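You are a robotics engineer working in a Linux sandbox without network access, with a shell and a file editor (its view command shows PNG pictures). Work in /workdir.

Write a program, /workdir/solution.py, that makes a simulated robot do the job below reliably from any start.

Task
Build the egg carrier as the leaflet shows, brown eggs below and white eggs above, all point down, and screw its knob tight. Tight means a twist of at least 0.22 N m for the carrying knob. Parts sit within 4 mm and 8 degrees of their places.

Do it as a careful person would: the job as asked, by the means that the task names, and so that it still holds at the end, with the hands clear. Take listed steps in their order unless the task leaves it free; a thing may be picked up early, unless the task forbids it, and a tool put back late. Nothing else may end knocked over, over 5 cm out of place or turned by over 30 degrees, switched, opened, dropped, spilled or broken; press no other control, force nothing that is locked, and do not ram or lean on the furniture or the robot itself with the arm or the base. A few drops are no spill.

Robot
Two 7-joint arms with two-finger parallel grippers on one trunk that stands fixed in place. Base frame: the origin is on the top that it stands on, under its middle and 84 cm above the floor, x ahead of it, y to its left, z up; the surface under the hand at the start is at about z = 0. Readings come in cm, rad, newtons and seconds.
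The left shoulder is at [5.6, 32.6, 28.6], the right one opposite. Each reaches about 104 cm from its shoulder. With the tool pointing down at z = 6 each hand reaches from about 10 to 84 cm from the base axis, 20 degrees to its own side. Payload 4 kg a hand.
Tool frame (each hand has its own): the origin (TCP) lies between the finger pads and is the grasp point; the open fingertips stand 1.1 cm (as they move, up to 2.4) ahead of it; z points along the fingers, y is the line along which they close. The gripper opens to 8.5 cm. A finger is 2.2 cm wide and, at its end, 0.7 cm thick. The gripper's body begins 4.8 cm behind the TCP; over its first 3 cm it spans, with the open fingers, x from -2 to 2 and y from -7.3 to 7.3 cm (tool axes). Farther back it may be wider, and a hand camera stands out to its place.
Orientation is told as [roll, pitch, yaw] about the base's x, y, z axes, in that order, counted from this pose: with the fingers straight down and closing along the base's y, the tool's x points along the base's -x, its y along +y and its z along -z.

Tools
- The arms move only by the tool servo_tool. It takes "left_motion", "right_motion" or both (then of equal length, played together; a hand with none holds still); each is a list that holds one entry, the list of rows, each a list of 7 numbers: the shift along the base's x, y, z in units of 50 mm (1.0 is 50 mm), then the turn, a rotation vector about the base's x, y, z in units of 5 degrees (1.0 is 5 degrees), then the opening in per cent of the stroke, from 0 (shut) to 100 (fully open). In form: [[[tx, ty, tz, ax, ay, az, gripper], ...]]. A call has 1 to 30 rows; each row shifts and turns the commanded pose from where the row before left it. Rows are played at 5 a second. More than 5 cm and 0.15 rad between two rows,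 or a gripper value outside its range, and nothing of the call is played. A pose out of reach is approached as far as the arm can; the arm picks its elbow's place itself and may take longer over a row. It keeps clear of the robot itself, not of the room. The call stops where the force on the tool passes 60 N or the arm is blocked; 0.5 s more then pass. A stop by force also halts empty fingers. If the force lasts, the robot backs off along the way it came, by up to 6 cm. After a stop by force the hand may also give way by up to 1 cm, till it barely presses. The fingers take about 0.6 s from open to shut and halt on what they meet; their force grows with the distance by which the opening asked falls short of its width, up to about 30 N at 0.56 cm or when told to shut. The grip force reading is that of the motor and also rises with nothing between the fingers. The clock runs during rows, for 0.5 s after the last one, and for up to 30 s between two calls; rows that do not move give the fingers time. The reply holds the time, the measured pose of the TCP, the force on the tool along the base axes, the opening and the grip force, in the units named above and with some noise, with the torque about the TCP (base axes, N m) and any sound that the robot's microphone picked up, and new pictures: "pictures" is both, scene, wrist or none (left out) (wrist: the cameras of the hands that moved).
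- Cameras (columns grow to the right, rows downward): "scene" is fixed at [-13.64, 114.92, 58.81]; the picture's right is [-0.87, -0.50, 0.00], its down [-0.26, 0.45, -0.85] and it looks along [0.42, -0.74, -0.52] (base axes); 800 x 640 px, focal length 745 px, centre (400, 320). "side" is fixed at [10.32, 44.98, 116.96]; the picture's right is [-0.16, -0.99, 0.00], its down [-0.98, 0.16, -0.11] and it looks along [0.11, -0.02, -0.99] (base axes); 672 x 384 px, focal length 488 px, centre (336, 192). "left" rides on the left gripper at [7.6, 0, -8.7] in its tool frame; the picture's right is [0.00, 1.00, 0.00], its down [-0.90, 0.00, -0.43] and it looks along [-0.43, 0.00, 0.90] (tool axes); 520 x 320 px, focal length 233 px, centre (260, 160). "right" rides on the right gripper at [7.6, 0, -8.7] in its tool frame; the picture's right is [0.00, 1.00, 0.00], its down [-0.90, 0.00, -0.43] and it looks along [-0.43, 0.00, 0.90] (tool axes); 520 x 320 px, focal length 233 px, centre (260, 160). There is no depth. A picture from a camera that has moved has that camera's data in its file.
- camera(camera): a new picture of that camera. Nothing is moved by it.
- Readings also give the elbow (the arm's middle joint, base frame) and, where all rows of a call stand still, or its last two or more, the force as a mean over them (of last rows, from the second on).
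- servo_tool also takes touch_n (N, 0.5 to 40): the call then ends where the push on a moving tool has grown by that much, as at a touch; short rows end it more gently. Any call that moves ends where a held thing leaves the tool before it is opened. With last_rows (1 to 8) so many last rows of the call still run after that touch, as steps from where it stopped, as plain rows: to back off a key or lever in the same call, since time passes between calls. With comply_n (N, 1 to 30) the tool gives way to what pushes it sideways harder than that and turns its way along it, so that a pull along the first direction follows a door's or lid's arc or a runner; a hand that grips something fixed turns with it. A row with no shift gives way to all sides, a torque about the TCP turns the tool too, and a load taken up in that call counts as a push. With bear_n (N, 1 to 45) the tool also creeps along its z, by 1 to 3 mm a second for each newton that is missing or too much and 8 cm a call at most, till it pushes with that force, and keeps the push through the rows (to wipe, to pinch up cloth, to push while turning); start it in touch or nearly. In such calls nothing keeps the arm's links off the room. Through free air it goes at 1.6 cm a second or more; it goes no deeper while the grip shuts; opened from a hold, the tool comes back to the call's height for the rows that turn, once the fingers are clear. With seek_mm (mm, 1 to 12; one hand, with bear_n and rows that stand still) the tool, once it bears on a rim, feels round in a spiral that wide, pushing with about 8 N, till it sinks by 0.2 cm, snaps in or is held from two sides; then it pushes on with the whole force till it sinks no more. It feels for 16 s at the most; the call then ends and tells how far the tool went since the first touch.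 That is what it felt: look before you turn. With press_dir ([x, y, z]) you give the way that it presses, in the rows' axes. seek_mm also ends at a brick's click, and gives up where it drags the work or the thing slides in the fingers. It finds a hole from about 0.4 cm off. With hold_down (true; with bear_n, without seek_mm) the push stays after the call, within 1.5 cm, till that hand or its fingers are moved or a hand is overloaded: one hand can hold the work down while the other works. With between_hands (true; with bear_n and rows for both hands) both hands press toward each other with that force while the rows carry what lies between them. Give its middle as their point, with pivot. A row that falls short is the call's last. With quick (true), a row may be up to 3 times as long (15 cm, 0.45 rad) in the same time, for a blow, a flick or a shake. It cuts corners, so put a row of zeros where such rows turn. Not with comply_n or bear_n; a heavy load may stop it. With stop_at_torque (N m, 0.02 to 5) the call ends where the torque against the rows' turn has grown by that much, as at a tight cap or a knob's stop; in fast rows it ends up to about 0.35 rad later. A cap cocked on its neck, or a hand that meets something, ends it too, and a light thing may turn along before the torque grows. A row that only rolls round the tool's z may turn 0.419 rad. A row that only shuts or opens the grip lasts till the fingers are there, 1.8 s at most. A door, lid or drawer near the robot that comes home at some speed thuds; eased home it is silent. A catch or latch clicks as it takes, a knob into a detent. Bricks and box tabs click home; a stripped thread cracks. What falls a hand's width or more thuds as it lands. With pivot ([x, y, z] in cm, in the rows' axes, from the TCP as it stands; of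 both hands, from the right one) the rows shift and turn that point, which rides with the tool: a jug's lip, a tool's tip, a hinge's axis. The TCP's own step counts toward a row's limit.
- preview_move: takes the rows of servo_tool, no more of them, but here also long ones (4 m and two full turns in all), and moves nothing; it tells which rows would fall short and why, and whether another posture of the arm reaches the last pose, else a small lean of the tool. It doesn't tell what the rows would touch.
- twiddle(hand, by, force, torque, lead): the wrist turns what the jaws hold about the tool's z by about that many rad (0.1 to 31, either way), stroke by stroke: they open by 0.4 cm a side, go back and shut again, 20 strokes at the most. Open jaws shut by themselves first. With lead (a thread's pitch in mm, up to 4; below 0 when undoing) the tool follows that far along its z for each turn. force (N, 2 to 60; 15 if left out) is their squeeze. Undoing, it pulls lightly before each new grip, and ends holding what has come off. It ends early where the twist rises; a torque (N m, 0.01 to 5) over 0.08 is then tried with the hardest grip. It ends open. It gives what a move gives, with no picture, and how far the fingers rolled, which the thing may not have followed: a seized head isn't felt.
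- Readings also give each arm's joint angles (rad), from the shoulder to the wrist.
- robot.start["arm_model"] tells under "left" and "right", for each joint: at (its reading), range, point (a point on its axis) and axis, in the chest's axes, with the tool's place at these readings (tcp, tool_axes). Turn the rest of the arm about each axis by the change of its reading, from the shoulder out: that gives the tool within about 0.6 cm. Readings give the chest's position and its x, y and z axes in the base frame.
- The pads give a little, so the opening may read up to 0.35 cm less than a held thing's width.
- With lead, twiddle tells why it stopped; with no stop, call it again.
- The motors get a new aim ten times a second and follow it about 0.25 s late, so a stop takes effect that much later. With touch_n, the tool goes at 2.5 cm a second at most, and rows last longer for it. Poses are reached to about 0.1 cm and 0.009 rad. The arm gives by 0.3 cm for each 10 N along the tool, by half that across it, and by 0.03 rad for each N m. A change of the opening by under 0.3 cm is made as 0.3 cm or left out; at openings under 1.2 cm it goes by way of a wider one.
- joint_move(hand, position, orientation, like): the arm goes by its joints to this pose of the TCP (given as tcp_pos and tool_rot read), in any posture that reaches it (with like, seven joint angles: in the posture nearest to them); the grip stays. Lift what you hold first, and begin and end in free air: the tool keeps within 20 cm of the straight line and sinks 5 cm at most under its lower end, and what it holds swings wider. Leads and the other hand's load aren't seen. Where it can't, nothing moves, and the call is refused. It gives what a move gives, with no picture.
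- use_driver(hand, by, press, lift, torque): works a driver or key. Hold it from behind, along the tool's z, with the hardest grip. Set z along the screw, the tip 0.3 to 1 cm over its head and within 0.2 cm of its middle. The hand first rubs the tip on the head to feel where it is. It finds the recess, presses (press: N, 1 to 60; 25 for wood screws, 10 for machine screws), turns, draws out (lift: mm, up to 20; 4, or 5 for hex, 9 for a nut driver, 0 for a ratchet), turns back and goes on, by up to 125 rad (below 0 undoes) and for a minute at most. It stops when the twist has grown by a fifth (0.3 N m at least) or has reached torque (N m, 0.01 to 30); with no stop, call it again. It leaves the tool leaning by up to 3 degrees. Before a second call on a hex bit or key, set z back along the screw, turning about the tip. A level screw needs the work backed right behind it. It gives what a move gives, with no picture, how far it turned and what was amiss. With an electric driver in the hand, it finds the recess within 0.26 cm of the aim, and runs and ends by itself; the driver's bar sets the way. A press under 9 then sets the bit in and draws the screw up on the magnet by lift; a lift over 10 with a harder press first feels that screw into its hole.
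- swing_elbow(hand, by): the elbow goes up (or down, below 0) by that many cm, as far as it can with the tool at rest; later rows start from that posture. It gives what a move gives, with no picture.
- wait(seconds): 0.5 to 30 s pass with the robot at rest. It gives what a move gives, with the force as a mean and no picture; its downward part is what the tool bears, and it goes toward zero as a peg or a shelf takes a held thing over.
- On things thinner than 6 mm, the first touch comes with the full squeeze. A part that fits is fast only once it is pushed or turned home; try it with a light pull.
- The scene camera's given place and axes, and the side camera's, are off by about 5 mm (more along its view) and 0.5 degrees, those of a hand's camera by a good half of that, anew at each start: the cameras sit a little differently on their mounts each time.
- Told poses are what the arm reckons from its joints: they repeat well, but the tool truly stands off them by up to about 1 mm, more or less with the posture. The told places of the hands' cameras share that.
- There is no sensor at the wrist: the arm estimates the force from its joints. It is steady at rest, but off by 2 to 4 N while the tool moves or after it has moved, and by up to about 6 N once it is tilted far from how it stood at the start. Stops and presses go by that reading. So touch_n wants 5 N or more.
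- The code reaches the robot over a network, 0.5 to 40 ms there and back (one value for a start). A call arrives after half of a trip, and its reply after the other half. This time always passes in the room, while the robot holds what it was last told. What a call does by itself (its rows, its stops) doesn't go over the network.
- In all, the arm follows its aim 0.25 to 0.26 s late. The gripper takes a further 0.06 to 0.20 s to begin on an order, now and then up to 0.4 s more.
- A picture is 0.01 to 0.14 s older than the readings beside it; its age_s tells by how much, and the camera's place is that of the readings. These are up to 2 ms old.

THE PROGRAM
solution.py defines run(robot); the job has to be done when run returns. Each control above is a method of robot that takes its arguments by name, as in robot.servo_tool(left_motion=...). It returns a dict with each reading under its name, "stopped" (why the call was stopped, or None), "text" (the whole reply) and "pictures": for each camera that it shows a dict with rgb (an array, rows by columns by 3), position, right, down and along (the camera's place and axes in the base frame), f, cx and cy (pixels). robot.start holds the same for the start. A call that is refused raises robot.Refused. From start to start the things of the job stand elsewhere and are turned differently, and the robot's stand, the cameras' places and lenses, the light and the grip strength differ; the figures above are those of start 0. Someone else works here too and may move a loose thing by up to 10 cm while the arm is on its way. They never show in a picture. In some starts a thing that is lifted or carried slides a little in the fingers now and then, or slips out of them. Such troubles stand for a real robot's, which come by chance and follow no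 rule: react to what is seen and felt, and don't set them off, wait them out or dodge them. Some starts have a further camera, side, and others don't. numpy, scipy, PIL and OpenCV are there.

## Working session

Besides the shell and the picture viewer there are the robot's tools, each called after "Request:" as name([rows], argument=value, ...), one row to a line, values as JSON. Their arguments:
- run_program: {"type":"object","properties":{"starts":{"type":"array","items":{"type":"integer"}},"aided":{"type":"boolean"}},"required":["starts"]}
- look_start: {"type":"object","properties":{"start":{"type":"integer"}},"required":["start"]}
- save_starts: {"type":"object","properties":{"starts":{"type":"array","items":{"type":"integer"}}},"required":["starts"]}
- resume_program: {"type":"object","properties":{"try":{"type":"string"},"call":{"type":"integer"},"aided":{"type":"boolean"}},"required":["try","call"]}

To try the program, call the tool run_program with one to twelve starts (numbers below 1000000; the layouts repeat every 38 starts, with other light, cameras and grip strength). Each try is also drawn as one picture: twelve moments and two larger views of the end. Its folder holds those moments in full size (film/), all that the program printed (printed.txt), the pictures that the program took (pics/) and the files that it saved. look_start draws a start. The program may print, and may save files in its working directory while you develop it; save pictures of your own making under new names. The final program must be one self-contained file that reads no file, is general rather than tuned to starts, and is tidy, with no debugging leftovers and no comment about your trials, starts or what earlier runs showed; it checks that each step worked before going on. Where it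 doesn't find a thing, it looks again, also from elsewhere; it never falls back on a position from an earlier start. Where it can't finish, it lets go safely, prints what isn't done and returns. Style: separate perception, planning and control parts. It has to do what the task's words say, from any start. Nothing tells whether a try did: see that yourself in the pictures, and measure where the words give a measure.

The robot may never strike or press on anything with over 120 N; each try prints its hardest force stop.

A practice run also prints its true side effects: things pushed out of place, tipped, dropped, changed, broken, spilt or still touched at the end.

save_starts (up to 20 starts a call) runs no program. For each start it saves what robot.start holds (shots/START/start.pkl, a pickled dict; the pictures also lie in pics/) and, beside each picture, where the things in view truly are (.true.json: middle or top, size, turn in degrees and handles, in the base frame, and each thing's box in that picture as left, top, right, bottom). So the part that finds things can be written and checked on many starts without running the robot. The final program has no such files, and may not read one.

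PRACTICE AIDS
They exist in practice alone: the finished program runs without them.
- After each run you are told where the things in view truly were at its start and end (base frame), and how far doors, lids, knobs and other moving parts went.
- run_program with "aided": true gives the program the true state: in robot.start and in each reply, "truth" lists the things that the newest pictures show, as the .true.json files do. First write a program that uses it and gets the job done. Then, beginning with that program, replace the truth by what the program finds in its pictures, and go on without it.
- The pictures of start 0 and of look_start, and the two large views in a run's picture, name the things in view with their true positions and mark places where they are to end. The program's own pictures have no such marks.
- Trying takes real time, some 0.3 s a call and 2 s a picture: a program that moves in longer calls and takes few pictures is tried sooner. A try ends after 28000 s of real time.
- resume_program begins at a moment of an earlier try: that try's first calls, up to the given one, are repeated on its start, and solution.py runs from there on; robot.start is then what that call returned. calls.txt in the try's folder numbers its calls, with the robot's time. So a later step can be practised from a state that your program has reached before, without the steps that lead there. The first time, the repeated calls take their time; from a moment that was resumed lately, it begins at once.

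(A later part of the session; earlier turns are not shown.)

```bash
cd /workdir; cat src/c_robot.py src/e1_space.py
```

```text
# =============================================================================
# Models: the robot
# =============================================================================

FULL_OPENING = 8.53
CAMERA_AT = np.array([7.6, 0.0, -8.7])
CAMERA_AXES = np.stack([Y, unit([-0.90, 0.0, -0.43]), unit([-0.43, 0.0, 0.90])], 1)     # right, down, along


def finger_advance(opening):
    """How much farther ahead the fingers stand at this opening than when fully open."""
    return np.sqrt(5.75 ** 2 - (3.7 - (FULL_OPENING - opening) / 2) ** 2) - 4.4


def finger_tip(opening):
    return 1.1 + finger_advance(opening)


def finger_pads(opening):
    """Points on the two finger ends, in the tool frame."""
    tip, inner = finger_tip(opening), opening / 2
    return np.array([(x, side * y, tip - back, 0.0) for side in (-1, 1) for y in (inner, inner + 0.75)
                     for x in (-1.1, 0.0, 1.1) for back in (0.0, 0.9, 1.9, 3.0)])


def hand_balls(opening):
    """Balls (x, y, z, radius) that cover the hand behind its finger ends, in the tool frame."""
    advance, half = finger_advance(opening), opening / 2
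    knuckle = np.array([half + 2.45, advance - 4.0])
    crank = np.array([6.2 - 0.21 * (FULL_OPENING - opening) / 2, -8.7 + 0.55 * (FULL_OPENING - opening) / 2])
    joint, pivot = np.array([half + 0.8, advance - 3.3]), np.array([1.3, -7.7])
    links = [(np.array([half + 0.7, advance - 1.6]), 0.6, 0.6), (joint, 1.3, 0.7)]
    links += [(joint + (pivot - joint) * t, 1.35, 0.65) for t in (0.25, 0.5, 0.75, 1.0)]
    links += [((joint + knuckle) / 2, 0.6, 0.8)]
    links += [(knuckle + (crank - knuckle) * t, 0.6, 0.85) for t in (0.0, 0.33, 0.67, 1.0)]
    balls = [(x * wide, side * y, z, r) for (y, z), wide, r in links for side in (-1, 1) for x in (-1, 1)]
    balls += [(0, y, -8.2, 1.9) for y in (-2.3, 0, 2.3)] + [(0, y, -6.5, 1.75) for y in (-1.0, 1.0)]
    balls += [(x, y, -11.0, 1.2) for x, y, _ in circle(2.7, n=10)]
    balls += [(0, 0, z, 4.0) for z in (-14.0, -16.5, -19.0, -22.0)] + [(0, 0, -26.0, 5.0)]
    balls += [(-4.95, y, z, 0.75) for y in (-0.8, 0.0, 0.8) for z in (-8.95, -10.5, -12.1)]      # plug
    balls += [(-3.8, 0, -9.3, 1.1), (5.2, 0, -11.3, 1.0), (8.2, 0, -9.9, 2.1)]                   # camera
    balls += [(5.6, y, -15.0, 1.9) for y in (-3.2, -1.1, 1.1, 3.2)]
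    return np.array(balls, float)


def hand_body(opening):
    return np.vstack([finger_pads(opening), hand_balls(opening)])


def hand_in_sight(opening):
    """Small balls that fill what a hand's camera sees of the hand."""
    tip, links = finger_tip(opening), hand_balls(opening)[:44]
    fingers = [(x, side * (opening / 2 + out), tip - back, 0.42) for side in (-1, 1)
               for x in np.linspace(-0.75, 0.75, 5) for back in np.arange(0.35, 3.8, 0.35)
               for out in (0.4, 0.5 + 0.25 * back)]
    return np.vstack([fingers, links, links[-16:] * (1, 1.1, 1, 1) + (0.4, 0, -0.6, 0)])


HAND_ROUGH = np.array([(0, 0, -1.0, 3.5), (0, 4.0, -5.5, 3.2), (0, -4.0, -5.5, 3.2), (0, 0, -11.0, 4.0),
                       (7.0, 0, -10.5, 3.0), (0, 0, -17.0, 4.5)])


def carried(balls, p, R):
    """Balls given in the tool frame, for the tool poses p, R: centres (n, m, 3)."""
    return p[:, None] + balls[:, :3] @ np.swapaxes(R, 1, 2)


class Chain:
    """Kinematics of one arm, for many postures at once."""

    LINK_BALLS = [(1, 3, 0.3, 5.8), (1, 3, 0.5, 5.6), (1, 3, 0.7, 5.8), (1, 3, 0.86, 6.0), (1, 3, 1.0, 6.8),
                  (3, 5, 0.22, 6.0), (3, 5, 0.42, 5.0), (3, 5, 0.62, 4.8), (3, 5, 0.82, 5.2), (3, 5, 1.0, 5.7)]

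    def __init__(self, model, chest):
        R, shift, points, axes = np.eye(3), np.zeros(3), [], []
        for point, axis, at in zip(np.array(model["point"]), model["axis"], model["at"]):
            points.append(R @ point + shift)
            axes.append(R @ axis)
            back = turn(-at * unit(axis))
            shift, R = shift + R @ (point - back @ point), R @ back
        points.append(R @ model["tcp"] + shift)
        self.base = points[0] + chest
        self.links = np.diff(points, axis=0)
        self.signs = np.sign(np.sum(axes, axis=1))
        self.low, self.high = np.array(model["range"]).T
        rise = self.links[:, 2]
        self.shoulder = self.base + rise[0] * UP
        self.upper, self.fore, self.hand = rise[1:3].sum(), rise[3:5].sum(), rise[5:7].sum()

    def frames(self, q):
        """Tool position, tool orientation, and a point and the direction of each joint's axis."""
        q = np.atleast_2d(q) * self.signs
        cos, sin = np.cos(q)[..., None], np.sin(q)[..., None]
        x, y, z, p = (np.tile(v, (len(q), 1)) for v in (X, Y, UP, self.base))
        points, axes = [], []
        for i, link in enumerate(self.links):
            c, s = cos[:, i], sin[:, i]
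            points.append(p)
            axes.append((y if i % 2 else z) * self.signs[i])
            if i % 2:
                z, x = c * z + s * x, c * x - s * z
            else:
                x, y = c * x + s * y, c * y - s * x
            p = p + x * link[0] + y * link[1] + z * link[2]
        return p, np.stack([-x, -y, z], 2), np.stack(points, 1), np.stack(axes, 1)

    def link_balls(self, points):
        centres = [points[:, a] + (points[:, b] - points[:, a]) * t for a, b, t, _ in self.LINK_BALLS]
        return np.stack(centres, 1), np.array([ball[3] for ball in self.LINK_BALLS])

    def track(self, q, p, R, steps=2):
        """Least joint motion from q to the poses p, R, as the servo does it; also the miss."""
        for step in range(steps + 1):
            now, axes_now, points, axes = self.frames(q)
            error = np.hstack([(p - now) / 100, 0.5 * np.cross(axes_now, R, axis=-2).sum(-1)])
            if step == steps:
                return q, length(error * [100, 100, 100, 30, 30, 30])
            J = np.concatenate([np.cross(axes, now[:, None] - points) / 100, axes], 2)
            gram = np.swapaxes(J, 1, 2) @ J + 1e-5 * np.eye(6)
            q = q + np.clip((J @ np.linalg.solve(gram, error[..., None]))[..., 0], -0.4, 0.4)

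    def slack(self, q):
        """How far the nearest joint is from its end, in rad."""
        return np.minimum(q - self.low, self.high - q).min(-1)

    def postures(self, p, R, swivels=(-70, -45, -20, 0, 20, 45, 70), slack=0.04):
        """All postures with the elbow at these swivel angles (0 is up) that reach the poses.
        Returns the index of the pose and the joint angles of each."""
        reach = p - self.hand * R[:, :, 2] - self.shoulder
        span = length(reach)
        index = np.repeat(np.flatnonzero((span > 23) & (span < self.upper + self.fore - 1.0)), len(swivels))
        swivel = np.radians(np.resize(swivels, len(index)))[:, None]
        span, along = span[index, None], unit(reach[index])
        aside = unit(np.cross(along, UP))
        out = np.cos(swivel) * np.cross(aside, along) + np.sin(swivel) * aside
        cos = (self.upper ** 2 + span ** 2 - self.fore ** 2) / (2 * self.upper * span)
        upper = cos * along + np.sqrt(1 - cos ** 2) * out
        fore = unit(span * along - self.upper * upper)
        hinge = unit(np.cross(upper, fore))
        first = np.stack([np.cross(hinge, upper), hinge, upper], 2)
        second = np.stack([np.cross(hinge, fore), hinge, fore], 1) @ (R[index] * [-1, -1, 1])
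        bend = np.radians(angle(upper, fore))[:, None]
        q = np.vstack([np.hstack([a, bend, b]) for a in self._euler(first) for b in self._euler(second)])
        q, index = (q * self.signs + np.pi) % (2 * np.pi) - np.pi, np.tile(index, 4)
        near = self.slack(q) > -0.05
        q, index = q[near], index[near]
        if len(q):
            q, miss = self.track(q, p[index], R[index], steps=3)
            good = (miss < 0.03) & (self.slack(q) > slack)
            q, index = q[good], index[good]
        return index, q

    @staticmethod
    def _euler(R):
        angles = np.stack([np.arctan2(R[:, 1, 2], R[:, 0, 2]), np.arccos(np.clip(R[:, 2, 2], -1, 1)),
                           np.arctan2(R[:, 2, 1], -R[:, 2, 0])], 1)
        return angles, angles * [1, -1, 1] + [np.pi, 0, np.pi]


CAMERA_MAST = [bar((-2, 0, 0), (-2, 0, 13), 6.0, 0.8), box((-13.5, -3.5, 10), (8.5, 6.5, 16), 0.8),
               bar((-1.5, 0, 13), (-22, 0, 100), 2.5, 1.5)]


def column(chain):
    """An arm's pedestal and shoulder."""
    x, y, z = chain.shoulder
    return [bar((x, y, 0), (x, y, z - 7), 4.8, 0.3), box((x - 6.5, y - 3, 0), (x, y + 3, 10), 0.3),
            Solid("egg", chain.shoulder - UP, (6.8, 6.8, 8.0), berth=0.3)]


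def arm_solids(chain, q):
    """An arm at rest, as an obstacle for the other one."""
    p, R, points, _ = (a[0] for a in chain.frames(q))
    overhang = 6 * unit(points[3] - points[1]), 5 * unit(points[5] - points[3])
    return column(chain) + [bar(points[1], points[3] + overhang[0], 6.5, 1.5),
                            bar(points[3], points[5] + overhang[1], 6.0, 1.5),
                            bar(points[5], p - 12 * R[:, 2], 5.0, 1.5),
                            Solid("box", p + R @ (3, 0, -7), (7.0, 7.3, 9.5), R, 1.5)]
# =============================================================================
# Planning: room to move
# =============================================================================

JOINT_COST = np.array([1.0, 1.0, 0.8, 0.8, 0.4, 0.5, 0.25])
JOINT_SWEEP = np.array([60.0, 70.0, 50.0, 55.0, 30.0, 32.0, 10.0])   # cm of motion per rad, at most
MOST_LEAN = 88.0        # on its ways the tool never points upward


def joint_distance(a, b):
    return length((a - b) * JOINT_COST)


def joint_line(a, b):
    """Postures on the straight way from one to another, a few cm apart."""
    return np.linspace(a, b, 3 + int(np.abs(b - a) @ JOINT_SWEEP / 3.5 + np.abs(b - a).sum() / 0.3))


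class Space:
    """The room that one arm has among a set of solids."""

    def __init__(self, chain, solids):
        self.chain = chain
        self.room = Obstacles(solids)
        self.own = Obstacles(column(chain))

    def hand_gap(self, p, R, balls, limit=3.0):
        """Clearance of the balls that ride with the tool, at each of the poses."""
        centres = carried(balls, p, R)
        return np.minimum(self.room.clearance(centres, balls[:, 3], limit),
                          self.own.clearance(centres, balls[:, 3], limit))

    def arm_gap(self, q):
        """Clearance of the links from the room, and of the arm from itself, in each posture."""
        p, R, points, _ = self.chain.frames(q)
        centres, radii = self.chain.link_balls(points)
        hand = carried(HAND_ROUGH, p, R)
        upper = length(hand[:, :, None] - centres[:, None, :5]) - HAND_ROUGH[:, 3:] - radii[:5]
        return np.min([self.room.clearance(centres, radii), self.own.clearance(centres[:, 7:], radii[7:]),
                       upper.min((1, 2)), (MOST_LEAN - angle(R[:, :, 2], -UP)) / 3], 0)

    def gap(self, q, balls):
        p, R, _, _ = self.chain.frames(q)
        return np.minimum(self.hand_gap(p, R, balls), self.arm_gap(q))

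    def gaps_along(self, a, b, balls):
        return self.gap(joint_line(a, b), balls)

    def follow(self, q, poses):
        """Plays tool poses from the postures q as the servo would.  Returns the last postures
        and, for each, the least room for the links and the least slack of the joints."""
        gap, slack = self.arm_gap(q), self.chain.slack(q)
        for p, R in poses:
            q, miss = self.chain.track(q, p, R)
            gap = np.minimum(gap, self.arm_gap(q))
            slack = np.minimum(slack, np.where(miss < 0.05, self.chain.slack(q), -1.0))
        return q, gap, slack


class Router:
    """Finds a way between two postures that is made of a few straight joint motions."""

    def __init__(self, space, balls, start, goal, margin):
        self.space, self.balls, self.margin = space, balls, margin
        self.ends = np.array([start, goal])
        self.end_gaps = space.gap(self.ends, balls) - 0.15
        self.rng = np.random.default_rng(0)

    def way(self, tries):
        """The postures to go through after the start, or None.  Grows a tree from each end."""
        start, goal = self.ends
        if self._advance(start, goal) is goal:
            return [goal]
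        trees = [[(start,)], [(goal,)]]
        for n, aim in enumerate(self._aims(tries)):
            side = n % 2
            reached = self._grow(trees[side], aim, 1.2)
            met = reached and self._grow(trees[1 - side], reached[-1], np.inf)
            if met and met[-1] is reached[-1]:
                way = list(reached + met[-2::-1])
                return self._straighten(way[::-1] if side else way)[1:]
        return None

    def _free(self, q):
        eased = self.end_gaps + 0.12 * (np.abs(q[:, None] - self.ends) @ JOINT_SWEEP)
        return self.space.gap(q, self.balls) >= np.minimum(eased.min(1), self.margin)

    def _advance(self, a, b):
        """How far the arm gets from a toward b: b itself, a posture on the way, or None."""
        q = joint_line(a, b)
        for first in range(1, len(q), 24):
            free = self._free(q[first:first + 24])
            if not free.all():
                last = int(0.8 * (first + np.argmin(free) - 1))
                return q[last] if last > 1 else None
        return b

    def _grow(self, tree, aim, stride):
        far = joint_distance(np.array([branch[-1] for branch in tree]), aim)
        branch = tree[np.argmin(far)]
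        if far.min() > stride:
            aim = branch[-1] + (aim - branch[-1]) * stride / far.min()
        end = self._advance(branch[-1], aim)
        if end is not None:
            tree.append(branch + (end,))
            return tree[-1]
        return None

    def _aims(self, n):
        """Postures to grow toward: the ends with the hand drawn back, then ones round the direct way."""
        chain, rng, (start, goal) = self.space.chain, self.rng, self.ends
        q = np.tile(self.ends, (n // 2, 1))
        p, R, _, _ = chain.frames(q)
        back = rng.uniform((-26, -12, -4), (3, 12, 18), (n, 3)) * rng.uniform(0.25, 1, (n, 1))
        drawn = chain.track(q + rng.normal(0, 0.15, (n, 7)), p + back, turn(rng.normal(0, 0.12, (n, 3))) @ R, steps=4)[0]
        between = start + (goal - start) * rng.uniform(-0.1, 1.1, (n, 1))
        between += rng.normal(0, 1, (n, 7)) * np.minimum(0.25 + 0.006 * np.arange(n), 1.3)[:, None]
        aims = np.where((rng.random(n) < 0.3 + 0.9 ** np.arange(n))[:, None], drawn, between)
        return np.clip(aims, chain.low + 0.1, chain.high - 0.1)

    def _straighten(self, way):
        def passable(*stops):
            return all(self._advance(a, b) is b for a, b in zip(stops, stops[1:]))

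        for share in (0.6, 0.5, 0.3, 0.0):
            i = 0
            while i < len(way) - 2:
                far = next((j for j in range(len(way) - 1, i + 1, -1) if passable(way[i], way[j])), i + 1)
                way, i = way[:i + 1] + way[far:], i + 1
            for i in range(1, len(way) - 1 if share else 0):
                before, after = way[i - 1], way[i + 1]
                split = joint_distance(before, way[i]) / (joint_distance(before, way[i]) + joint_distance(way[i], after))
                pull = share * (before + split * (after - before) - way[i])
                for joints in (np.ones(7), np.arange(7) == 6, np.arange(7) >= 4, np.arange(7) % 2 == 0):
                    if passable(before, way[i] + pull * joints, after):
                        way[i] = way[i] + pull * joints
                        break
        return way


def route(space, balls, start, goal):
    """A way with a wide berth if there is one, else with a narrow one."""
    if space.gap(goal[None], balls)[0] < -0.3:
        return None
    for margin, tries in ((2.2, 120), (0.8, 400), (0.3, 600)):
        way = Router(space, balls, start, goal, margin).way(tries)
        if way is not None:
            return way
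    return None


def awkwardness(chain, q):
    """A cost for postures near a joint's end or with the upper arm or forearm wound far round."""
    wound = np.maximum(np.abs(q[:, 2]) - 1.5, 0) + np.maximum(np.abs(q[:, 4]) - 1.7, 0)
    return 1.5 * wound + 6 * np.maximum(0.3 - chain.slack(q), 0)


def good_postures(space, now, p, R, costs, balls, count=4):
    """The cheapest free postures that reach one of the poses, counting the way there."""
    free = np.flatnonzero(space.hand_gap(p, R, balls) > 2.0)
    index, q = space.chain.postures(p[free], R[free], slack=0.12)
    if not len(q):
        return []
    gap = space.arm_gap(q)
    cost = costs[free][index] + joint_distance(q, now) + awkwardness(space.chain, q) + (3 - gap)
    chosen = []
    for posture in q[gap > 1.5][np.argsort(cost[gap > 1.5])]:
        if len(chosen) < count and all(joint_distance(posture, other) > 0.5 for other in chosen):
            chosen.append(posture)
    return chosen


def plan_rest(space, now, balls):
    """Postures in which an arm stands aside, out to its own side."""
    ahead, aside, height, heading = grid((8, 16), (14, 22), (6, 10, 16), np.arange(0, 360, 30))
    shoulder = space.chain.shoulder
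    p = shoulder + np.stack([ahead, np.sign(shoulder[1]) * aside, height], 1)
    return good_postures(space, now, p, tool_axes(heading, 0 * heading), -aside / 4, balls)


def plan_look(space, now, balls, room, targets, distance, steepest, earlier):
    """Postures in which the hand camera shows the targets, from other sides than the earlier views
    and, if it can be, looking down no more steeply than given, in degrees."""
    heading, tilt, far = grid(np.arange(0, 360, 30), (-45, -30, -15, 0, 15, 30, 45), (0.85, 1.0, 1.25))
    R = tool_axes(heading, tilt)
    eyes = targets.mean(0) - distance * far[:, None] * (R @ CAMERA_AXES @ unit([0, -0.15, 1]))
    sight = targets - eyes[:, None]
    x, y, z = np.moveaxis(sight @ R @ CAMERA_AXES, -1, 0)
    worth = np.where((np.abs(x) < z) & (y > -0.58 * z) & (y < np.where(np.abs(x) < 0.2 * z, 0.45, 0.1) * z), 1.0, 0.0)
    slope = 90 - angle(sight, -UP)
    worth *= np.minimum(1.25 * distance / length(sight), 1) * np.clip(np.minimum(slope / 36, 1 + (steepest - slope) / 45), 0, 1)
    novelty = np.full(worth.shape, 1.3)
    for view in earlier:
        apart = angle(sight, targets - view.eye) / 50 + angle(R @ Y, view.axes[:, 0])[:, None] / 450
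        novelty = np.where(view.sees(targets, room), np.minimum(novelty, np.minimum(apart, 1)), novelty)
    for eye, row in zip(eyes, worth):
        row[row > 0] *= ~room.hide(targets[row > 0], eye)
    gain = (worth * novelty).mean(1)
    useful = gain > 0.05
    return good_postures(space, now, (eyes - R @ CAMERA_AT)[useful], R[useful], -9 * gain[useful], balls)
```

```bash
cd /workdir; cat src/e2_grasp.py src/f_arm.py
```

```text
# =============================================================================
# Planning: grasps
# =============================================================================

RISE = 7.0              # the hand comes straight down from this far over a grasp
OVER_POST = 1.5         # and a part that goes on the post from this far over its top
STEEPEST = 70.0         # the most that the tool leans from the vertical, in degrees


@dataclass
class Grips:
    """Ways to hold a part, in the part's frame: tool orientations R (t, 3, 3) and, for each of them,
    tool positions p (t, n, 3) with their costs (t, n).  The fingers then stand the width apart."""
    R: np.ndarray
    p: np.ndarray
    cost: np.ndarray
    width: float

    @staticmethod
    def of(held, width):
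        """The one grip by which a part, given in the tool frame, is held."""
        return Grips(held.R.T[None], -(held.p @ held.R)[None, None], np.zeros((1, 1)), width)

    def only(self, allowed):
        return replace(self, cost=np.where(allowed, self.cost, np.inf))


@cache
def square_grips(kind):
    """Grips that close squarely across the part's axis; they differ in tilt and in where the pads lie."""
    width, low, high = SHAPES[kind].grip
    holed, span = SHAPES[kind].hole_ring, 90 if kind.endswith("spacer") else 180
    tilt, phase = grid(np.arange(-60, 61, 7.5) if holed else np.arange(-span, span, 7.5), (0, 15, 30, 45) if holed else (0,))
    R = tool_axes(phase, tilt)
    if low == high:
        aside, height = grid((-0.45, -0.2, 0, 0.2, 0.45), (low, low + 0.25))
    else:
        fine = kind == "short spacer"
        aside, height = grid(np.linspace(-0.66, 0.66, 9 if fine else 5), np.arange(high + 0.1, max(low, -0.2), -0.165 if fine else -0.33))
    middle = aside[:, None] * (spin(phase) @ X)[:, None] + height[:, None] * UP
    p = middle - (finger_tip(width) - 0.9) * R[:, None, :, 2]
    x, _, z = np.moveaxis((np.linspace(low, high, 24)[:, None] * UP - p[:, :, None]) @ R[:, None], -1, 0)
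    inside = np.minimum(1.1 - np.abs(x), finger_tip(width) - z)
    hold = 2 * inside.max(-1) if low == high else (high - low) * (inside > 0.05).mean(-1)
    return Grips(R, p, np.where(hold > 0.95, 1.5 / np.maximum(hold, 0.95), np.inf), width)


@cache
def skew_grips(kind, skew):
    """Grips on an egg that close askew to its axis by so many degrees: enough to get it out of a corner."""
    shape, (side, tilt) = SHAPES[kind], grid((-1, 1), np.arange(-180, 180, 10))
    width = 2 * np.hypot(shape.radius * np.cos(np.radians(skew)), shape.half_height * np.sin(np.radians(skew)))
    R = turn(np.radians(skew * side)[:, None] * X) @ tool_axes(0 * tilt, tilt)
    p = 0.15 * UP - (finger_tip(width) - np.array([[1.2], [0.85]])) * R[:, None, :, 2]
    return Grips(R, p, np.tile([1.5, 2.0], (len(R), 1)) + skew / 90, width)


def twins(part, pitch):
    """The orientations in which a part looks the same as in its own, so many degrees apart if it is round."""
    if part.shape.hole_ring:
        return part.R @ spin(np.arange(0, 360, 60))
    level = spin(np.degrees(np.arctan2(part.axis[1], part.axis[0]))) @ turn(np.radians(part.lean) * Y)
    turns = (level if part.lean > 15 else upright_to(part.axis)) @ spin(np.arange(0, 360, pitch))
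    return np.vstack([turns, turns @ upright_to(-UP)]) if part.is_spacer else turns


@dataclass
class Grasp:
    """A tool pose at a part, with the posture from which the hand comes down to it, so far above."""
    p: np.ndarray
    R: np.ndarray
    q: np.ndarray
    rise: float
    width: float
    opening: float

    def following(self, start, end, with_holes=False):
        """This grasp moved along with a part from one pose to another.  A turn about the part's own
        axis counts only where its holes are to be followed."""
        Q = end.R @ start.R.T if with_holes else start.R @ upright_to(end.axis @ start.R) @ start.R.T
        return replace(self, p=end.p + Q @ (self.p - start.p), R=Q @ self.R)

    def near(self, other):
        return length(self.p - other.p) < 0.35 and length(turn_between(self.R, other.R)) < 0.07


def crowding(gap, ample):
    """The cost of a gap that is less than ample."""
    share = gap / ample
    return 0.6 / np.maximum(share, 0.12) - 0.6 + 12 * np.maximum(0.12 - share, 0)


class Reach:
    """What it costs an arm to hold a part in one pose, for each grip and each twin of the pose.  The
    hand, opened by the play, has to clear the space on its way down and up.  A plan keeps a reserve
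    of room, which the grip that the hand really has may use up."""

    def __init__(self, space, now, part, grips, play, rise):
        self.chain, self.width, self.rise = space.chain, grips.width, rise
        self.reserve = 1.0 if grips.cost.size > 1 else 0.0
        self.opening = grips.width + play
        frames = twins(part, 15 if self.reserve else 5)
        self.R = frames @ grips.R[:, None]
        self.p = part.p + np.einsum("sij,tnj->tnsi", frames, grips.p)
        lean = angle(self.R[..., 2], -UP)
        steepness = (lean / 70) ** 2 + np.maximum(lean - 55, 0) / 10
        self.costs = grips.cost[..., None] + np.where(lean < STEEPEST + 10 * (1 - self.reserve), steepness, np.inf)[:, None]
        self.q = np.zeros((*lean.shape, 7))
        self._rate_hand(space)
        self._rate_arm(space, now)

    def _rate_hand(self, space):
        pads = finger_pads(self.opening) + (0, 0, finger_tip(self.width) - finger_tip(self.opening), 0)
        body = hand_balls(self.opening)
        for balls, least, ample, lifts in ((pads, 0.1, 0.6, (0, 0.45, 1.3, 2.6)), (body[:44], 0.12, 1.0, (0, 1.5, 4)),
                                           (body[44:], 0.45, 2.0, (0, 3.5, self.rise))):
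            gap, least = np.full(self.costs.shape, ample), least - 0.25 * (1 - self.reserve)
            for lift in lifts:
                t, n, s = index = np.nonzero(np.isfinite(self.costs) & (gap > least))
                gap[index] = np.minimum(gap[index], space.hand_gap(self.p[index] + lift * UP, self.R[t, s], balls, ample))
            self.costs += np.where(gap > least, crowding(gap, ample), np.inf)

    def _rate_arm(self, space, now):
        t, s = np.nonzero(np.isfinite(self.costs).any(1))
        p, R = self.p[t, self.costs[t, :, s].argmin(1), s], self.R[t, s]
        index, q = self.chain.postures(p + self.rise * UP, R, swivels=(-95, -75, -50, -25, 0, 25, 50, 75, 95), slack=0.06)
        best = np.full(self.q.shape[:2], np.inf)
        if len(q):
            _, gap, slack = space.follow(q, [(p[index] + share * self.rise * UP, R[index]) for share in (0.5, 0.0)])
            possible = (gap > 0.1 + 0.4 * self.reserve) & (slack > 0.04 + 0.05 * self.reserve)
            cost = (0.3 * joint_distance(q, now) + 0.5 * awkwardness(self.chain, q) + crowding(gap, 3.0)
                    + 8 * np.maximum(0.25 - slack, 0) + np.where(possible, 0, np.inf))
            order = np.argsort(-cost)
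            best[t[index[order]], s[index[order]]] = cost[order]
            self.q[t[index[order]], s[index[order]]] = q[order]
        self.costs += best[:, None]

    @property
    def cost(self):
        """The cost of each grip."""
        return self.costs.min(2)

    def grasps(self, extra=0.0, count=4):
        """The cheapest grasps, each with another orientation; extra is a further cost for each grip."""
        costs = self.costs + np.asarray(extra)[..., None]
        for t, s in np.transpose(np.unravel_index(np.argsort(costs.min(1), axis=None)[:count], self.q.shape[:2])):
            n = np.argmin(costs[t, :, s])
            if np.isfinite(costs[t, n, s]):
                p, R = self.p[t, n, s], self.R[t, s]
                (q,), _ = self.chain.track(self.q[t, s][None], p + self.rise * UP, R)
                yield Grasp(p, R, q, self.rise, self.width, self.opening)


class Planner:
    """Plans how an arm, now in a given posture, gets a part to a goal: at once, or by way of
    stages where it sets the part down to take it anew.  fixtures are the solids beyond the world's."""

    GOOD_ENOUGH, STAGE_COST = 7.5, 2.0

    def __init__(self, world, chain, now, fixtures, part):
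        self.world, self.chain, self.now, self.part = world, chain, now, part
        self.solids = world.solids([part]) + fixtures

    def reach(self, pose, grips, placing):
        space = Space(self.chain, self.solids + ([] if placing else pose.solids()))
        play = (0.55 if placing else 0.9) if pose.is_egg else (0.8 if placing else 1.3)
        bottom = pose.p[2] - pose.drop()
        rise = max(RISE, LOW_LAYER + 1 - bottom)
        if self.world.on_post(pose):
            rise = self.world.post_top + OVER_POST - bottom
            if placing and pose.kind == "knob" and grips.cost.size > 1:
                grips = grips.only((angle(grips.R[:, :, 2], -UP) < 1)[:, None] & (length(grips.p[..., :2]) < 0.01))
        return Reach(space, self.now, pose, grips, play, rise)

    def transfer(self, goal):
        """The grasps to try on the part, and the pose to which it then goes; no grasps if there is no way."""
        grips = square_grips(goal.kind)
        final = self.reach(goal, grips, True).cost
        start = self.reach(self.part, grips.only(np.isfinite(final)), False)
        options = [((start.cost + final).min(), start, final, goal)]
        if options[0][0] > self.GOOD_ENOUGH and np.isfinite(final).any():
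            stages = self.stages()
            costs = np.array([self.reach(stage, grips, False).cost for stage in stages])
            onward = (costs + final).min((1, 2)) + self.STAGE_COST
            onward = np.minimum(onward, ((costs[:, None] + costs).min((2, 3)) + onward).min(1) + self.STAGE_COST)
            for skew in range(0, 91 if goal.is_egg else 1, 15):
                held = skew_grips(goal.kind, skew) if skew else grips
                start = self.reach(self.part, held, False)
                for stage, cost, rest in sorted(zip(stages, costs, onward), key=lambda stop: stop[2]):
                    if start.cost.min() + rest + 1.5 < min(option[0] for option in options) and not self._is_at(stage):
                        cost = self.reach(stage, held.only(np.isfinite(start.cost)), True).cost if skew else cost
                        options.append(((start.cost + cost).min() + rest, start, cost, stage))
        log('  options', np.array(sorted(o[0] for o in options)[:4]))  # DEV
        total, start, extra, target = min(options, key=lambda option: option[0])
        return list(start.grasps(extra)) if np.isfinite(total) else [], target

    def _is_at(self, pose):
        apart = angle(pose.axis, self.part.axis)
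        return length(pose.p - self.part.p) < 3 and (apart < 25 or (pose.is_spacer and apart > 155))

    def free_spots(self):
        """A few free spots on the mat, well apart; the best is the freest that is within easy reach."""
        world = self.world
        spots = world.spots(1.5)
        spots = spots[world.floor(spots) == MAT_TOP]
        edge = np.min(world.kitchen.mat.half[:2] - np.abs(spots - world.kitchen.mat.p)[:, :2], 1)
        things = Obstacles([solid for solid in self.solids if solid.p[2] + solid.half[2] > MAT_TOP + 0.1])
        free = np.minimum(things.clearance(spots[:, None] + UP, np.zeros(1), 16.0), edge + 1) - self.part.shape.radius
        far, under_shelf = length((spots - self.chain.base)[:, :2]), np.maximum((spots - world.kitchen.origin)[:, 0] - 5, 0)
        merit = np.minimum(free, 5) - 0.1 * np.abs(far - 42) - 0.15 * under_shelf - 0.02 * length(spots - world.stand.p)
        chosen = []
        for k in np.argsort(-merit):
            if len(chosen) < 3 and (not chosen or free[k] > 2.5) and all(length(spots[k] - spot) > 14 for spot in chosen):
                chosen.append(spots[k])
        return chosen

    def stages(self):
        """Poses in which the part can be set down: on the mat, or in the tray."""
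        world, part, kind = self.world, self.part, self.part.kind
        turns = [] if part.is_egg else [part.R if part.lean < 3 else np.eye(3)]
        if part.is_egg or part.lean > 15 and not part.shape.hole_ring:
            leans = [90] if not part.is_egg else [EGG_LYING] + [part.lean] * int(EGG_LYING + 10 < part.lean < 125)
            turns += [spin(heading) @ turn(np.radians(lean) * Y) for lean in leans
                      for heading in range(0, 180 if part.is_spacer else 360, 60)]
        poses = [Part(kind, spot + Part(kind, spot, R).drop() * UP, R) for spot in self.free_spots() for R in turns]
        if part.is_egg:
            seats = world.tray.holes() + EGG_SEAT * UP
            others = np.array([other.p for other in world.parts() if other is not part and other is not world.tray])
            apart = np.sort(length(seats[:, None] - others), 1)
            order = np.argsort(-np.minimum(apart[:, :3], 9).sum(1))
            poses += [Part(kind, seats[k]) for k in order if apart[k, 0] > 4.5][:4]
        return poses

    def hole_order(self, plate):
        """The plate's holes in opposite pairs, which keep it level; those hardest to reach come first,
        while they have no neighbours."""
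        eggs = [Part(self.part.kind, hole + EGG_SEAT * UP) for hole in plate.holes()]
        bare, costs = self.solids, []
        for egg in eggs:
            self.solids = bare + [solid for other in eggs if other is not egg for solid in other.solids()]
            costs.append(self.reach(egg, square_grips(egg.kind), True).cost.min())
        self.solids = bare
        pairs = sorted(range(3), key=lambda k: -max(costs[k], costs[k + 3]))
        return [k for pair in pairs for k in (pair, pair + 3)]
# =============================================================================
# Control: one arm
# =============================================================================

EGG_SQUEEZE = 0.4       # an egg is held by asking for this much less than its width


class Lost(Exception):
    """A part isn't where it was thought to be, or has left the hand, near the given place."""

    def __init__(self, place):
        super().__init__("a part was lost from sight")
        self.place = place


class Stuck(Exception):
    """The job cannot go on."""


def leg(start, end, step):
    """Tool poses on the straight way from one pose to another, at most step cm apart."""
    (p, R), (next_p, next_R) = start, end
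    twist = turn_between(R, next_R)
    rows = int(max(length(next_p - p) / step, length(twist) / min(0.1, 0.15 * step))) + 1
    return [(p + t * (next_p - p), turn(t * twist) @ R) for t in np.arange(1, rows + 1) / rows]


class Arm:
    """One arm: its readings and its moves.  aim is the commanded pose of the tool, asked the commanded
    opening, and held the part in the fingers, in the tool frame."""

    def __init__(self, robot, side):
        self.robot, self.side = robot, side
        self.chain = Chain(robot.start["arm_model"][side], np.array(robot.start["chest position"]))
        self.mount, self.held = np.zeros(6), None
        self._note(robot.start)
        self.asked = self.width

    def _note(self, reply, aim=None):
        """Takes in a reply, and tells whether the tool got to the aim."""
        side = self.side
        CLOCK[:2] = reply["time_s"], CLOCK[1] + (reply is not self.robot.start)  # DEV
        self.q, self.p = np.array(reply[f"{side}_joint angles"]), np.array(reply[f"{side}_tcp_pos"])
        self.R = Rotation.from_euler("xyz", reply[f"{side}_tool_rot"]).as_matrix() @ TOOL_DOWN
        self.width, self.torque = reply[f"{side}_gripper_width"], np.array(reply[f"{side}_torque"])
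        self.stopped = reply.get("stopped")
        there = bool(aim) and not self.stopped and length(self.p - aim[0]) < 0.4 and length(turn_between(self.R, aim[1])) < 0.04
        self.aim = aim if there else (self.p, self.R)
        if not there and reply is not self.robot.start: log('    arm', self.p, aim and self.p - aim[0], 'F', reply[f"{side}_force"], 'T', self.torque, 'w', self.width, '|', str(self.stopped)[:130], '|', ' '.join(l for l in reply['text'].split('\n') if not l.startswith(('left_', 'right_', 'time_s', 'chest', 'stopped')))[:330])  # DEV
        if self.held is not None and not self._holds(self.held):
            log('  SLIPPED', self.p, self.width, self.stopped)  # DEV
            self.held = None
            raise Lost(self.p)
        return there

    def _holds(self, part):
        return self.width > max(self.asked + 0.12, part.shape.grip[0] - 0.5)

    def body(self):
        """The balls of the hand and of what it holds."""
        balls = hand_body(self.width)
        return balls if self.held is None else np.vstack([balls, self.held.balls()])

    def solids(self):
        return arm_solids(self.chain, self.q)

    def picture(self):
        reply = self.robot.camera(camera=self.side)
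        TRUTH[:] = reply.get('truth') or []; CLOCK[1] += 1; CLOCK[2] += 1  # DEV
        return reply["pictures"][self.side]

    def play(self, poses, **options):
        """Moves the tool through the poses, one a row.  Tells whether it got to the last; a call
        that gives way or bears down has no such goal."""
        for first in range(0, len(poses), 30):
            rows, (p, R) = [], self.aim
            for next_p, next_R in poses[first:first + 30]:
                step = np.hstack([(next_p - p) / 5, np.degrees(turn_between(R, next_R)) / 5])
                rows.append([*step.tolist(), float(np.clip(100 * self.asked / 8.5, 0, 100))])
                p, R = next_p, next_R
            reply = self.robot.servo_tool(**{f"{self.side}_motion": [rows]}, **options)
            if not self._note(reply, None if {"comply_n", "bear_n"} & set(options) else (p, R)):
                return False
        return True

    def line(self, p, R=None, step=2.0, **options):
        """Moves the tool straight to a pose, by at most step cm a row."""
        return self.play(leg(self.aim, (p, self.aim[1] if R is None else R), step), **options)

    def lower(self, drop, slow, step=0.25, touch=7):
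        """Goes down by the drop, the last stretch slowly, till it is stopped twice at one height by a
        touch.  Returns how much of the way is left."""
        end, R = self.aim[0] - drop * UP, self.aim[1]
        left = np.inf
        for _ in range(4):
            brake = end + np.clip(self.aim[0][2] - end[2], 0, slow) * UP, R
            if self.play(leg(self.aim, brake, 0.5) + leg(brake, (end, R), step), touch_n=touch):
                return 0.0
            before, left = left, self.p[2] - end[2]
            if before - left < 0.15 or left < 0.1:
                break
        return left

    def seek(self):
        """Feels round on a rim for the hole, and pushes on down into it."""
        self.play([self.aim] * 2, bear_n=8, seek_mm=4, press_dir=[0, 0, -1])

    def fingers(self, opening):
        self.asked = opening
        self.play([self.aim])

    def grip(self, part, width):
        """Shuts the fingers on a part, lightly on an egg.  Tells whether they met it at about that width."""
        self.fingers(width - EGG_SQUEEZE if part.is_egg else 0.0)
        while part.is_egg and self.width < self.asked + 0.22 and self.asked > part.shape.grip[0] - 0.35:
            self.fingers(self.asked - 0.3)
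        return self._holds(part) and self.width < width + 0.4

    def release(self, opening):
        self.held = None
        self.fingers(opening)

    def twiddle(self, by, torque, lead):
        """Turns what lies between the fingers, stroke by stroke.  They end open."""
        self.held = None
        self._note(self.robot.twiddle(hand=self.side, by=by, force=20, torque=torque, lead=lead))
        self.asked = self.width

    def swing(self, q):
        """Goes to a posture by the joints.  Tells whether the tool got to its pose."""
        (p,), (R,), _, _ = self.chain.frames(q)
        reply = self.robot.joint_move(hand=self.side, position=p.tolist(), like=q.tolist(),
                                      orientation=Rotation.from_matrix(R @ TOOL_DOWN).as_euler("xyz").tolist())
        return self._note(reply, (p, R))
```

```bash
cd /workdir; cat src/g_rig.py src/d3_track.py; cat st.py rs.py t20.py ed.py
```

```text
# =============================================================================
# Control: the robot in the scene
# =============================================================================

class Rig:
    """The two arms in the scene: the left one looks and works, the right one stands aside.  views
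    are the pictures taken since a part last moved."""

    def __init__(self, robot):
        self.robot = robot
        self.arm, self.idle = Arm(robot, "left"), Arm(robot, "right")
        self.world, self.views = None, []

    def fixtures(self, arm):
        return CAMERA_MAST + (self.idle if arm is self.arm else self.arm).solids()

    def space(self, arm):
        """Where an arm may travel: clear of all that is known, and above all that may lie about."""
        origin = self.world.kitchen.origin
        height = LOW_LAYER if self.world.stand else MAT_TOP + POST_LENGTH + 1.5
        return Space(arm.chain, self.world.solids() + self.fixtures(arm) + [box(origin + (-35, -70, -5), origin + (45, 33, height))])

    def planner(self, part):
        return Planner(self.world, self.arm.chain, self.arm.q, self.fixtures(self.arm), part)

    def room(self, *without):
        """What may hide the given parts from the hand camera."""
        held = [] if self.arm.held is None else self.arm.held.moved(self.arm.p, self.arm.R).solids()
        return Obstacles(self.world.solids(without) + held)

    def travel(self, postures, arm=None):
        """Takes an arm to the first of the postures that it can get to.  Returns its number, or None."""
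        arm = arm or self.arm
        space = self.space(arm)
        for number, q in enumerate(postures):
            for _ in range(4):
                before, way = arm.q, route(space, arm.body(), arm.q, q)
                if way is not None and all(self._swing(arm, space, stop) for stop in way):
                    return number
                log('  no way', way and len(way), arm.q, q)  # DEV
                if arm.stopped or joint_distance(arm.q, before) < 0.02:
                    break
        return None

    def _swing(self, arm, space, q, halvings=2):
        """One straight joint motion, if it is still free from where the elbow has settled.  Where
        the robot refuses it, it is made in parts, and at last by the tool's poses."""
        gaps = space.gaps_along(arm.q, q, arm.body())
        if gaps.min() < min(gaps[0], gaps[-1], 0.4) - 0.3:
            log('    way closed', gaps.min(), gaps[0], gaps[-1])  # DEV
            return False
        try:
            return arm.swing(q)
        except self.robot.Refused:
            log('    refused', halvings, arm.q, q)  # DEV
            if halvings:
                return all(self._swing(arm, space, stop, halvings - 1) for stop in ((arm.q + q) / 2, q))
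        poses = list(zip(*arm.chain.frames(np.linspace(arm.q, q, 2 * len(gaps))[1:])[:2]))
        _, gap, slack = space.follow(arm.q[None], [(p[None], R[None]) for p, R in poses])
        return gap[0] > 1.0 and slack[0] > 0.03 and arm.play(poses)

    def rest(self, arm):
        return self.travel(plan_rest(self.space(arm), arm.q, arm.body()), arm) is not None

    def snap(self):
        arm = self.arm
        view = View(arm.picture(), arm.mount, self.fixtures(arm) + arm.solids()[:-2], arm.width)
        self.views = self.views[-23:] + [view]
        print(json.dumps(dict(n=CLOCK[2], call=CLOCK[1], q=arm.q.tolist(), p=arm.p.tolist(), R=arm.R.tolist(), width=arm.width, held=arm.held and (arm.held.kind, arm.held.p.tolist(), arm.held.R.tolist()), truth=[(t['name'], t['centre'], t['tilt'], t['yaw']) for t in TRUTH])), file=open('snaps.txt', 'a'))  # DEV
        return view

    def look_at(self, targets, distance, times=1, steepest=90):
        """Takes pictures of the target points from about that far, each from a new side."""
        arm, views = self.arm, []
        room = Obstacles(self.world.solids() + self.fixtures(arm) + column(arm.chain))
        for _ in range(times):
            postures = plan_look(self.space(arm), arm.q, arm.body(), room, targets, distance, steepest, self.views)
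            if self.travel(postures) is not None:
                views.append(self.snap())
        return views

    def look_round(self, parts, distance, times, steepest=60):
        """Takes pictures of the parts from several sides."""
        sides = np.vstack([circle(1.0, 0.35, 6), UP])
        points = np.vstack([part.p + (min(part.shape.radius, 5) + 0.3) * sides * (1, 1, 0) + part.drop() * sides * UP for part in parts])
        return self.look_at(points, distance, times, steepest)


class Scout:
    """Looks for parts, and keeps the rig's world true to what it sees."""

    def __init__(self, rig):
        self.rig = rig

    def survey(self):
        """Finds the tray, the stand and the loose parts, and learns how the hand camera sits."""
        rig = self.rig
        rig.world = World(self._first_sight())
        rig.rest(rig.idle)
        for _ in range(3):
            self._sweep()
            if self._find_fixtures():
                break
        else:
            raise Stuck("the tray or the stand wasn't found")
        world = rig.world
        calibrate(world, rig.views, FAR_REACHES)
        rig.look_at(world.stand.at(np.vstack([circle(5.0, 0.6, 6), [(0, 0, 8), (0, 0, 14), (0, 0, 19)]])), 24, 2)
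        for group in SEARCH_GROUPS:
            self._search(group)
            calibrate(world, rig.views, (0.4, 0.25, 0.15))
        log('mount', rig.arm.mount * (1, 1, 1, 57, 57, 57), 'missing', [k for k in set(BILL) if world.missing(k)])  # DEV
        for part in world.parts(): log('   ', tell(part), support(part, rig.views, world.room(part)))  # DEV

    def _first_sight(self):
        """Roughly where the tray is, from the pictures at the start or, with the hand moved, from new ones."""
        rig, finds = self.rig, []
        pictures = rig.robot.start["pictures"]
        for aside in (12, -24, 12):
            views = [View(picture, np.zeros(6)) for picture in pictures.values()]
            finds += [(support(tray, [view], Obstacles([])), tray) for view in views for tray in [find_tray(view)] if tray]
            log('tray', [(round(float(s), 2), t.p) for s, t in finds])  # DEV
            if any(score > 0.3 for score, _ in finds):
                break
            rig.arm.line(rig.arm.p + aside * Y - 3 * X, touch_n=10)
            pictures = rig.robot.camera(camera="scene")["pictures"]
        if not finds:
            raise Stuck("the egg tray wasn't found")
        return max(finds, key=lambda find: find[0])[1]

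    def _sweep(self):
        """Looks over the whole counter, there and back."""
        world = self.rig.world
        spots = world.spots(4.0) + 2 * UP
        for middle in (-4, -26, -50, -72, -72, -50, -26, -4):
            self.rig.look_at(spots[np.abs(spots[:, 1] - world.tray.p[1] - middle) < 15], 33)

    def _find_fixtures(self):
        rig, room = self.rig, Obstacles([])
        tray = best_place("tray", rig.views, room, patch(rig.world.tray.p * (1, 1, 0) + MAT_TOP * UP, 5.6, 0.7))
        if tray:
            rig.world = world = World(tray)
            stand = best_place("stand", rig.views, world.room(), patch(world.kitchen.origin + MAT_TOP * UP, 7, 0.7))
            log('fixtures', tray.p, support(tray, rig.views, room), stand and (stand.p, support(stand, rig.views, world.room())))  # DEV
            world.stand = stand if stand and support(stand, rig.views, world.room()) > 0.2 else None
        return rig.world.stand is not None

    def _search(self, group, area=None):
        """Finds the group's missing parts in the views, with closer looks at what is in doubt."""
        rig = self.rig
        if any(map(rig.world.missing, group[0])):
            for doubt in detect(group, rig.views, rig.world, area)[:3]:
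                if rig.world.missing(doubt.kind):
                    log('doubt', tell(doubt), support(doubt, rig.views, rig.world.room()))  # DEV
                    close = rig.look_round([doubt], 18 + doubt.shape.radius, 3)
                    detect(group, close or rig.views, rig.world, (doubt.p, 3.0), lenience=0.08)

    def find(self, kinds, near=None):
        """Looks for the missing parts of these kinds: round a place, if one is given, then everywhere."""
        rig, world = self.rig, self.rig.world
        rig.views = []
        for area in ([] if near is None else [(near, 13.0), (near, 22.0)]) + [None, None]:
            if not any(map(world.missing, kinds)):
                break
            if area:
                spots = world.spots(3.0, area) + 2 * UP
                if not len(spots) or not rig.look_at(spots, 13 + area[1], 3):
                    continue
            else:
                self._sweep()
            self.drop_stale(world.loose, rig.views)
            known = list(world.loose)  # DEV
            for group in SEARCH_GROUPS:
                self._search(group, area)
            log('found', area and area[1], [tell(part) for part in world.loose if part not in known], 'missing', [k for k in set(BILL) if world.missing(k)])  # DEV

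    def drop_stale(self, parts, views):
        """Forgets those of the parts that the views show to be gone, and returns them."""
        gone = [part for part in parts if presence(part, views, self.rig.room(part), 1.0) < GONE]
        for part in gone:
            log('  GONE', tell(part), presence(part, views, self.rig.room(part), 1.0))  # DEV
            self.rig.world.forget(part)
        return gone

    def examine(self, part):
        """Measures a loose part anew, from close by."""
        rig, room = self.rig, self.rig.room(part)
        views = rig.look_round([part], 16 + part.shape.radius, 3)
        if views:
            seen = measure(part, views, room, rig.world)
            log('  examined', tell(seen), 'was', part.p, part.lean, 'presence', presence(seen, views, room), 'misfit', misfit(seen, views, room))  # DEV
            if presence(seen, views, room) < THERE:
                rig.world.forget(part)
                raise Lost(part.p)
            part.take_pose(seen)

    def inspect_tier(self):
        """Looks at the uppermost plate's eggs from several sides.  Those that don't sit well count
        as loose again, and those that are gone as missing."""
        rig, world = self.rig, self.rig.world
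        tier = world.tier()
        views = rig.look_round(tier[1:], 21, 4, steepest=40)
        if views:
            world.turn_round_post(tier, turn_on_post(tier, views, [rig.room(part) for part in tier]))
            for egg in tier[1:]:
                seen = as_built(egg, views, rig.room(egg))
                if seen is None or seen.lean > 7.0 or length(seen.p - egg.p) > 0.3:
                    world.forget(egg)
                    world.loose += [seen] if seen else []
# =============================================================================
# Perception: keeping track of known parts
# =============================================================================

TRACKING_REACHES = (0.5, 0.3, 0.15, 0.1)
THERE, GONE = 0.42, 0.2     # the presence above which a part counts as seen, and under which as missing


def presence(part, views, room, blur=0.5):
    """From 0 to 1: how much of the outline that should be in sight is there.  One half if little should."""
    agreed, count = sum(tally(view, part.kind, view.trace(part, room), blur) for view in views).sum(-1)
    return (agreed + 2) / (count + 4)


def locate(part, view, room, world):
    """The part as a single picture shows it next to its known pose, or None if it isn't there."""
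    start, spread = settled(part, world, 3) or (part, FREE_SPREAD)
    seen = fit(start, np.minimum(spread, (0.4, 0.4, 0.04, 0.03, 0.03, 0.15)), [view], room, TRACKING_REACHES)
    log('  locate', tell(seen), 'moved', seen.p - part.p, 'presence', presence(seen, [view], room))  # DEV
    return seen if presence(seen, [view], room) > THERE else None


def squeezed(held, square):
    """A part, given in the tool frame, after the fingers have centred it and, if so, set it square."""
    if square:
        across = unit(held.axis * (1, 0, 1))
        held = Part(held.kind, held.p, held.R @ upright_to(across @ held.R))
    return held.shifted(-held.p[1] * Y)


def in_hand(held, p, R, view, room):
    """How the picture shows a held part to lie in the fingers of a tool at p, R; None if it doesn't."""
    part, closing = held.moved(p, R), R @ Y
    along = unit(part.axis - (part.axis @ closing) * closing + 1e-3 * R[:, 2])
    frame = np.stack([np.cross(closing, along), closing, along], 1)
    spread = np.array([0.3, 0.04, 0.3, 0.1 if part.is_egg else 0.02, 0.15, 0.1 if part.is_egg else 0.3])

    def fitted(start, reaches):
        return adjust([start], [spread], [view], [room], reaches, frame=frame)[0]

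    seen = fitted(part, NEAR_REACHES)
    if misfit(seen, [view], room) > 0.35:
        pads = p + R @ (0, 0, 1.2)
        starts = [part.turned(turn(np.radians(swing) * closing), pads) for swing in (0, -15, 15, -35, 35)]
        seen = min([seen] + [fitted(start, FAR_REACHES) for start in starts],
                   key=lambda pose: misfit(pose, [view], room) + 0.002 * angle(pose.axis, part.axis))
    log('  in hand', tell(seen), 'slid', (seen.p - part.p) @ R, np.degrees(turn_between(part.R, seen.R) @ frame), 'presence', presence(seen, [view], room), 'misfit', misfit(seen, [view], room))  # DEV
    return seen.seen_from(p, R) if presence(seen, [view], room) > THERE else None


def turn_on_post(parts, views, rooms):
    """By how many degrees the first part, with the others on it, has turned round the post."""
    spread = np.array([0.04, 0.04, 0.05, 0.04, 0.04, 0.25])
    fits = [adjust([part.turned(spin(start), parts[0].p) for part in parts], [spread], views, rooms, FAR_REACHES)
            for start in (0, -18, 18)]
    misfits = [np.mean([misfit(part, views, room) for part, room in zip(poses, rooms)]) for poses in fits]
    best = fits[np.argmin(misfits + np.array([0, 0.03, 0.03]))][0]
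    log('  on post', tell(best), 'misfits', np.array(misfits))  # DEV
    return (best.hole_turn - parts[0].hole_turn + 30) % 60 - 30


def as_built(goal, views, room):
    """The part as the views show it in or near its place in the carrier, or None if it isn't there."""
    spread = np.array([0.25, 0.25, 0.3, 0.2, 0.2, 0.2] if goal.is_egg else [0.05, 0.05, 0.3, 0.04, 0.04, 0.2])
    seen = fit(goal, spread, views, room, TRACKING_REACHES)
    log('  built', tell(seen), 'off', seen.p - goal.p, 'presence', presence(seen, views, room), len(views))  # DEV
    return seen if presence(seen, views, room) > THERE else None
from sv import *
def state(run,call):
    S=[json.loads(l) for l in open(glob.glob(f'runs/{run}/states.txt')[0])]
    s=[s for s in S if s['call']<=call][-1]
    load=lambda key:[Part(k,np.array(p),np.array(R)) for k,p,R in s[key]]
    w=World(load('fixed')[0]);w.stand,w.loose,w.built=load('fixed')[1],load('loose'),load('built')
    ch={k:Chain(s['arm_model'][k],np.array(s['chest'])) for k in ('left','right')}
    q={k:np.array(s['readings'][k+'_joint angles']) for k in ch}
    return w,ch['left'],q['left'],CAMERA_MAST+arm_solids(ch['right'],q['right']),np.array(s['mount'])
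log=lambda *a:print(*a)
def picfile(run,n): return sorted(glob.glob(f'runs/{run}'+'/pics/*_left.png'))[n]
def snapinfo(run,n):
    f=f'runs/{run}'+'/snaps.txt'
    return [s for s in map(json.loads,open(f)) if s['n']==n][0] if os.path.exists(f) else None
def view(run,n,width=5.2):
    s=snapinfo(run,n);w,ch,q,fx,m=state(run,max(s['call'],first(run)) if s else 99)
    return View(loadpic(picfile(run,n)),m,fx+(arm_solids(ch,np.array(s['q']))[:-2] if s else column(ch)),s['width'] if s else width)
def first(run): return json.loads(open(glob.glob(f'runs/{run}/states.txt')[0]).readline())['call']
def crop(run,n,v,parts,room,half=60,s=3):
    im=draw(v,loadpic(picfile(run,n))['rgb'],parts,room,s);u,y=(v.project(np.mean([p.p for p in parts],0)[None])[0][0]*s).astype(int)
    im=np.pad(im,((half*s,)*2,(half*s,)*2,(0,0)));return im[max(y,0):max(y,0)+2*half*s,max(u,0):max(u,0)+2*half*s]
"""rs.py RUN CALL: builds solution.py so that it resumes from the checkpoint of that call"""
import sys,json,subprocess,glob
subprocess.run('./mk.sh src/*.py',shell=True)
S=[json.loads(l) for l in open(glob.glob(f'runs/{sys.argv[1]}/states.txt')[0])]
s=[s for s in S if s['call']<=int(sys.argv[2])][-1]
t=open('solution.py').read().replace('RESUME = None  # DEV','RESUME = '+repr(s)+'  # DEV');open('solution.py','w').write(t);print('resume at call',s['call'],'built',len(s['built']))
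from st import *
for run,call,gp in (('016_start2',363,[31.49,24.06,12.5]),('016_start20',334,[31.59,48.91,12.51]),('016_start29',554,[26.83,26.2,12.51])):
    w,ch,q,fx,m=state(run,call)
    part=[p for p in w.loose if p.kind=='white egg'][0]
    pl=Planner(w,ch,q,fx,part);goal=Part(part.kind,np.array(gp));grips=square_grips(part.kind)
    r=pl.reach(goal,grips,True);final=r.cost
    print(run,'final',final.min(),'tilts',np.arange(-180,180,7.5)[np.isfinite(final).any(1)])
    for s in pl.stages():
        c=pl.reach(s,grips,False).cost;print('  ',s.p,round(s.lean),c.min().round(1),(c+final).min().round(1),np.arange(-180,180,7.5)[np.isfinite(c).any(1)][[0,-1]] if np.isfinite(c.min()) else '')
def sub(p,a,b):
    s=open(p).read();assert s.count(a)==1,(p,s.count(a),a);open(p,'w').write(s.replace(a,b))
def between(p,a,b,new):
    s=open(p).read();i=s.index(a);j=s.index(b,i) if b else len(s);open(p,'w').write(s[:i]+new+s[j:])
```

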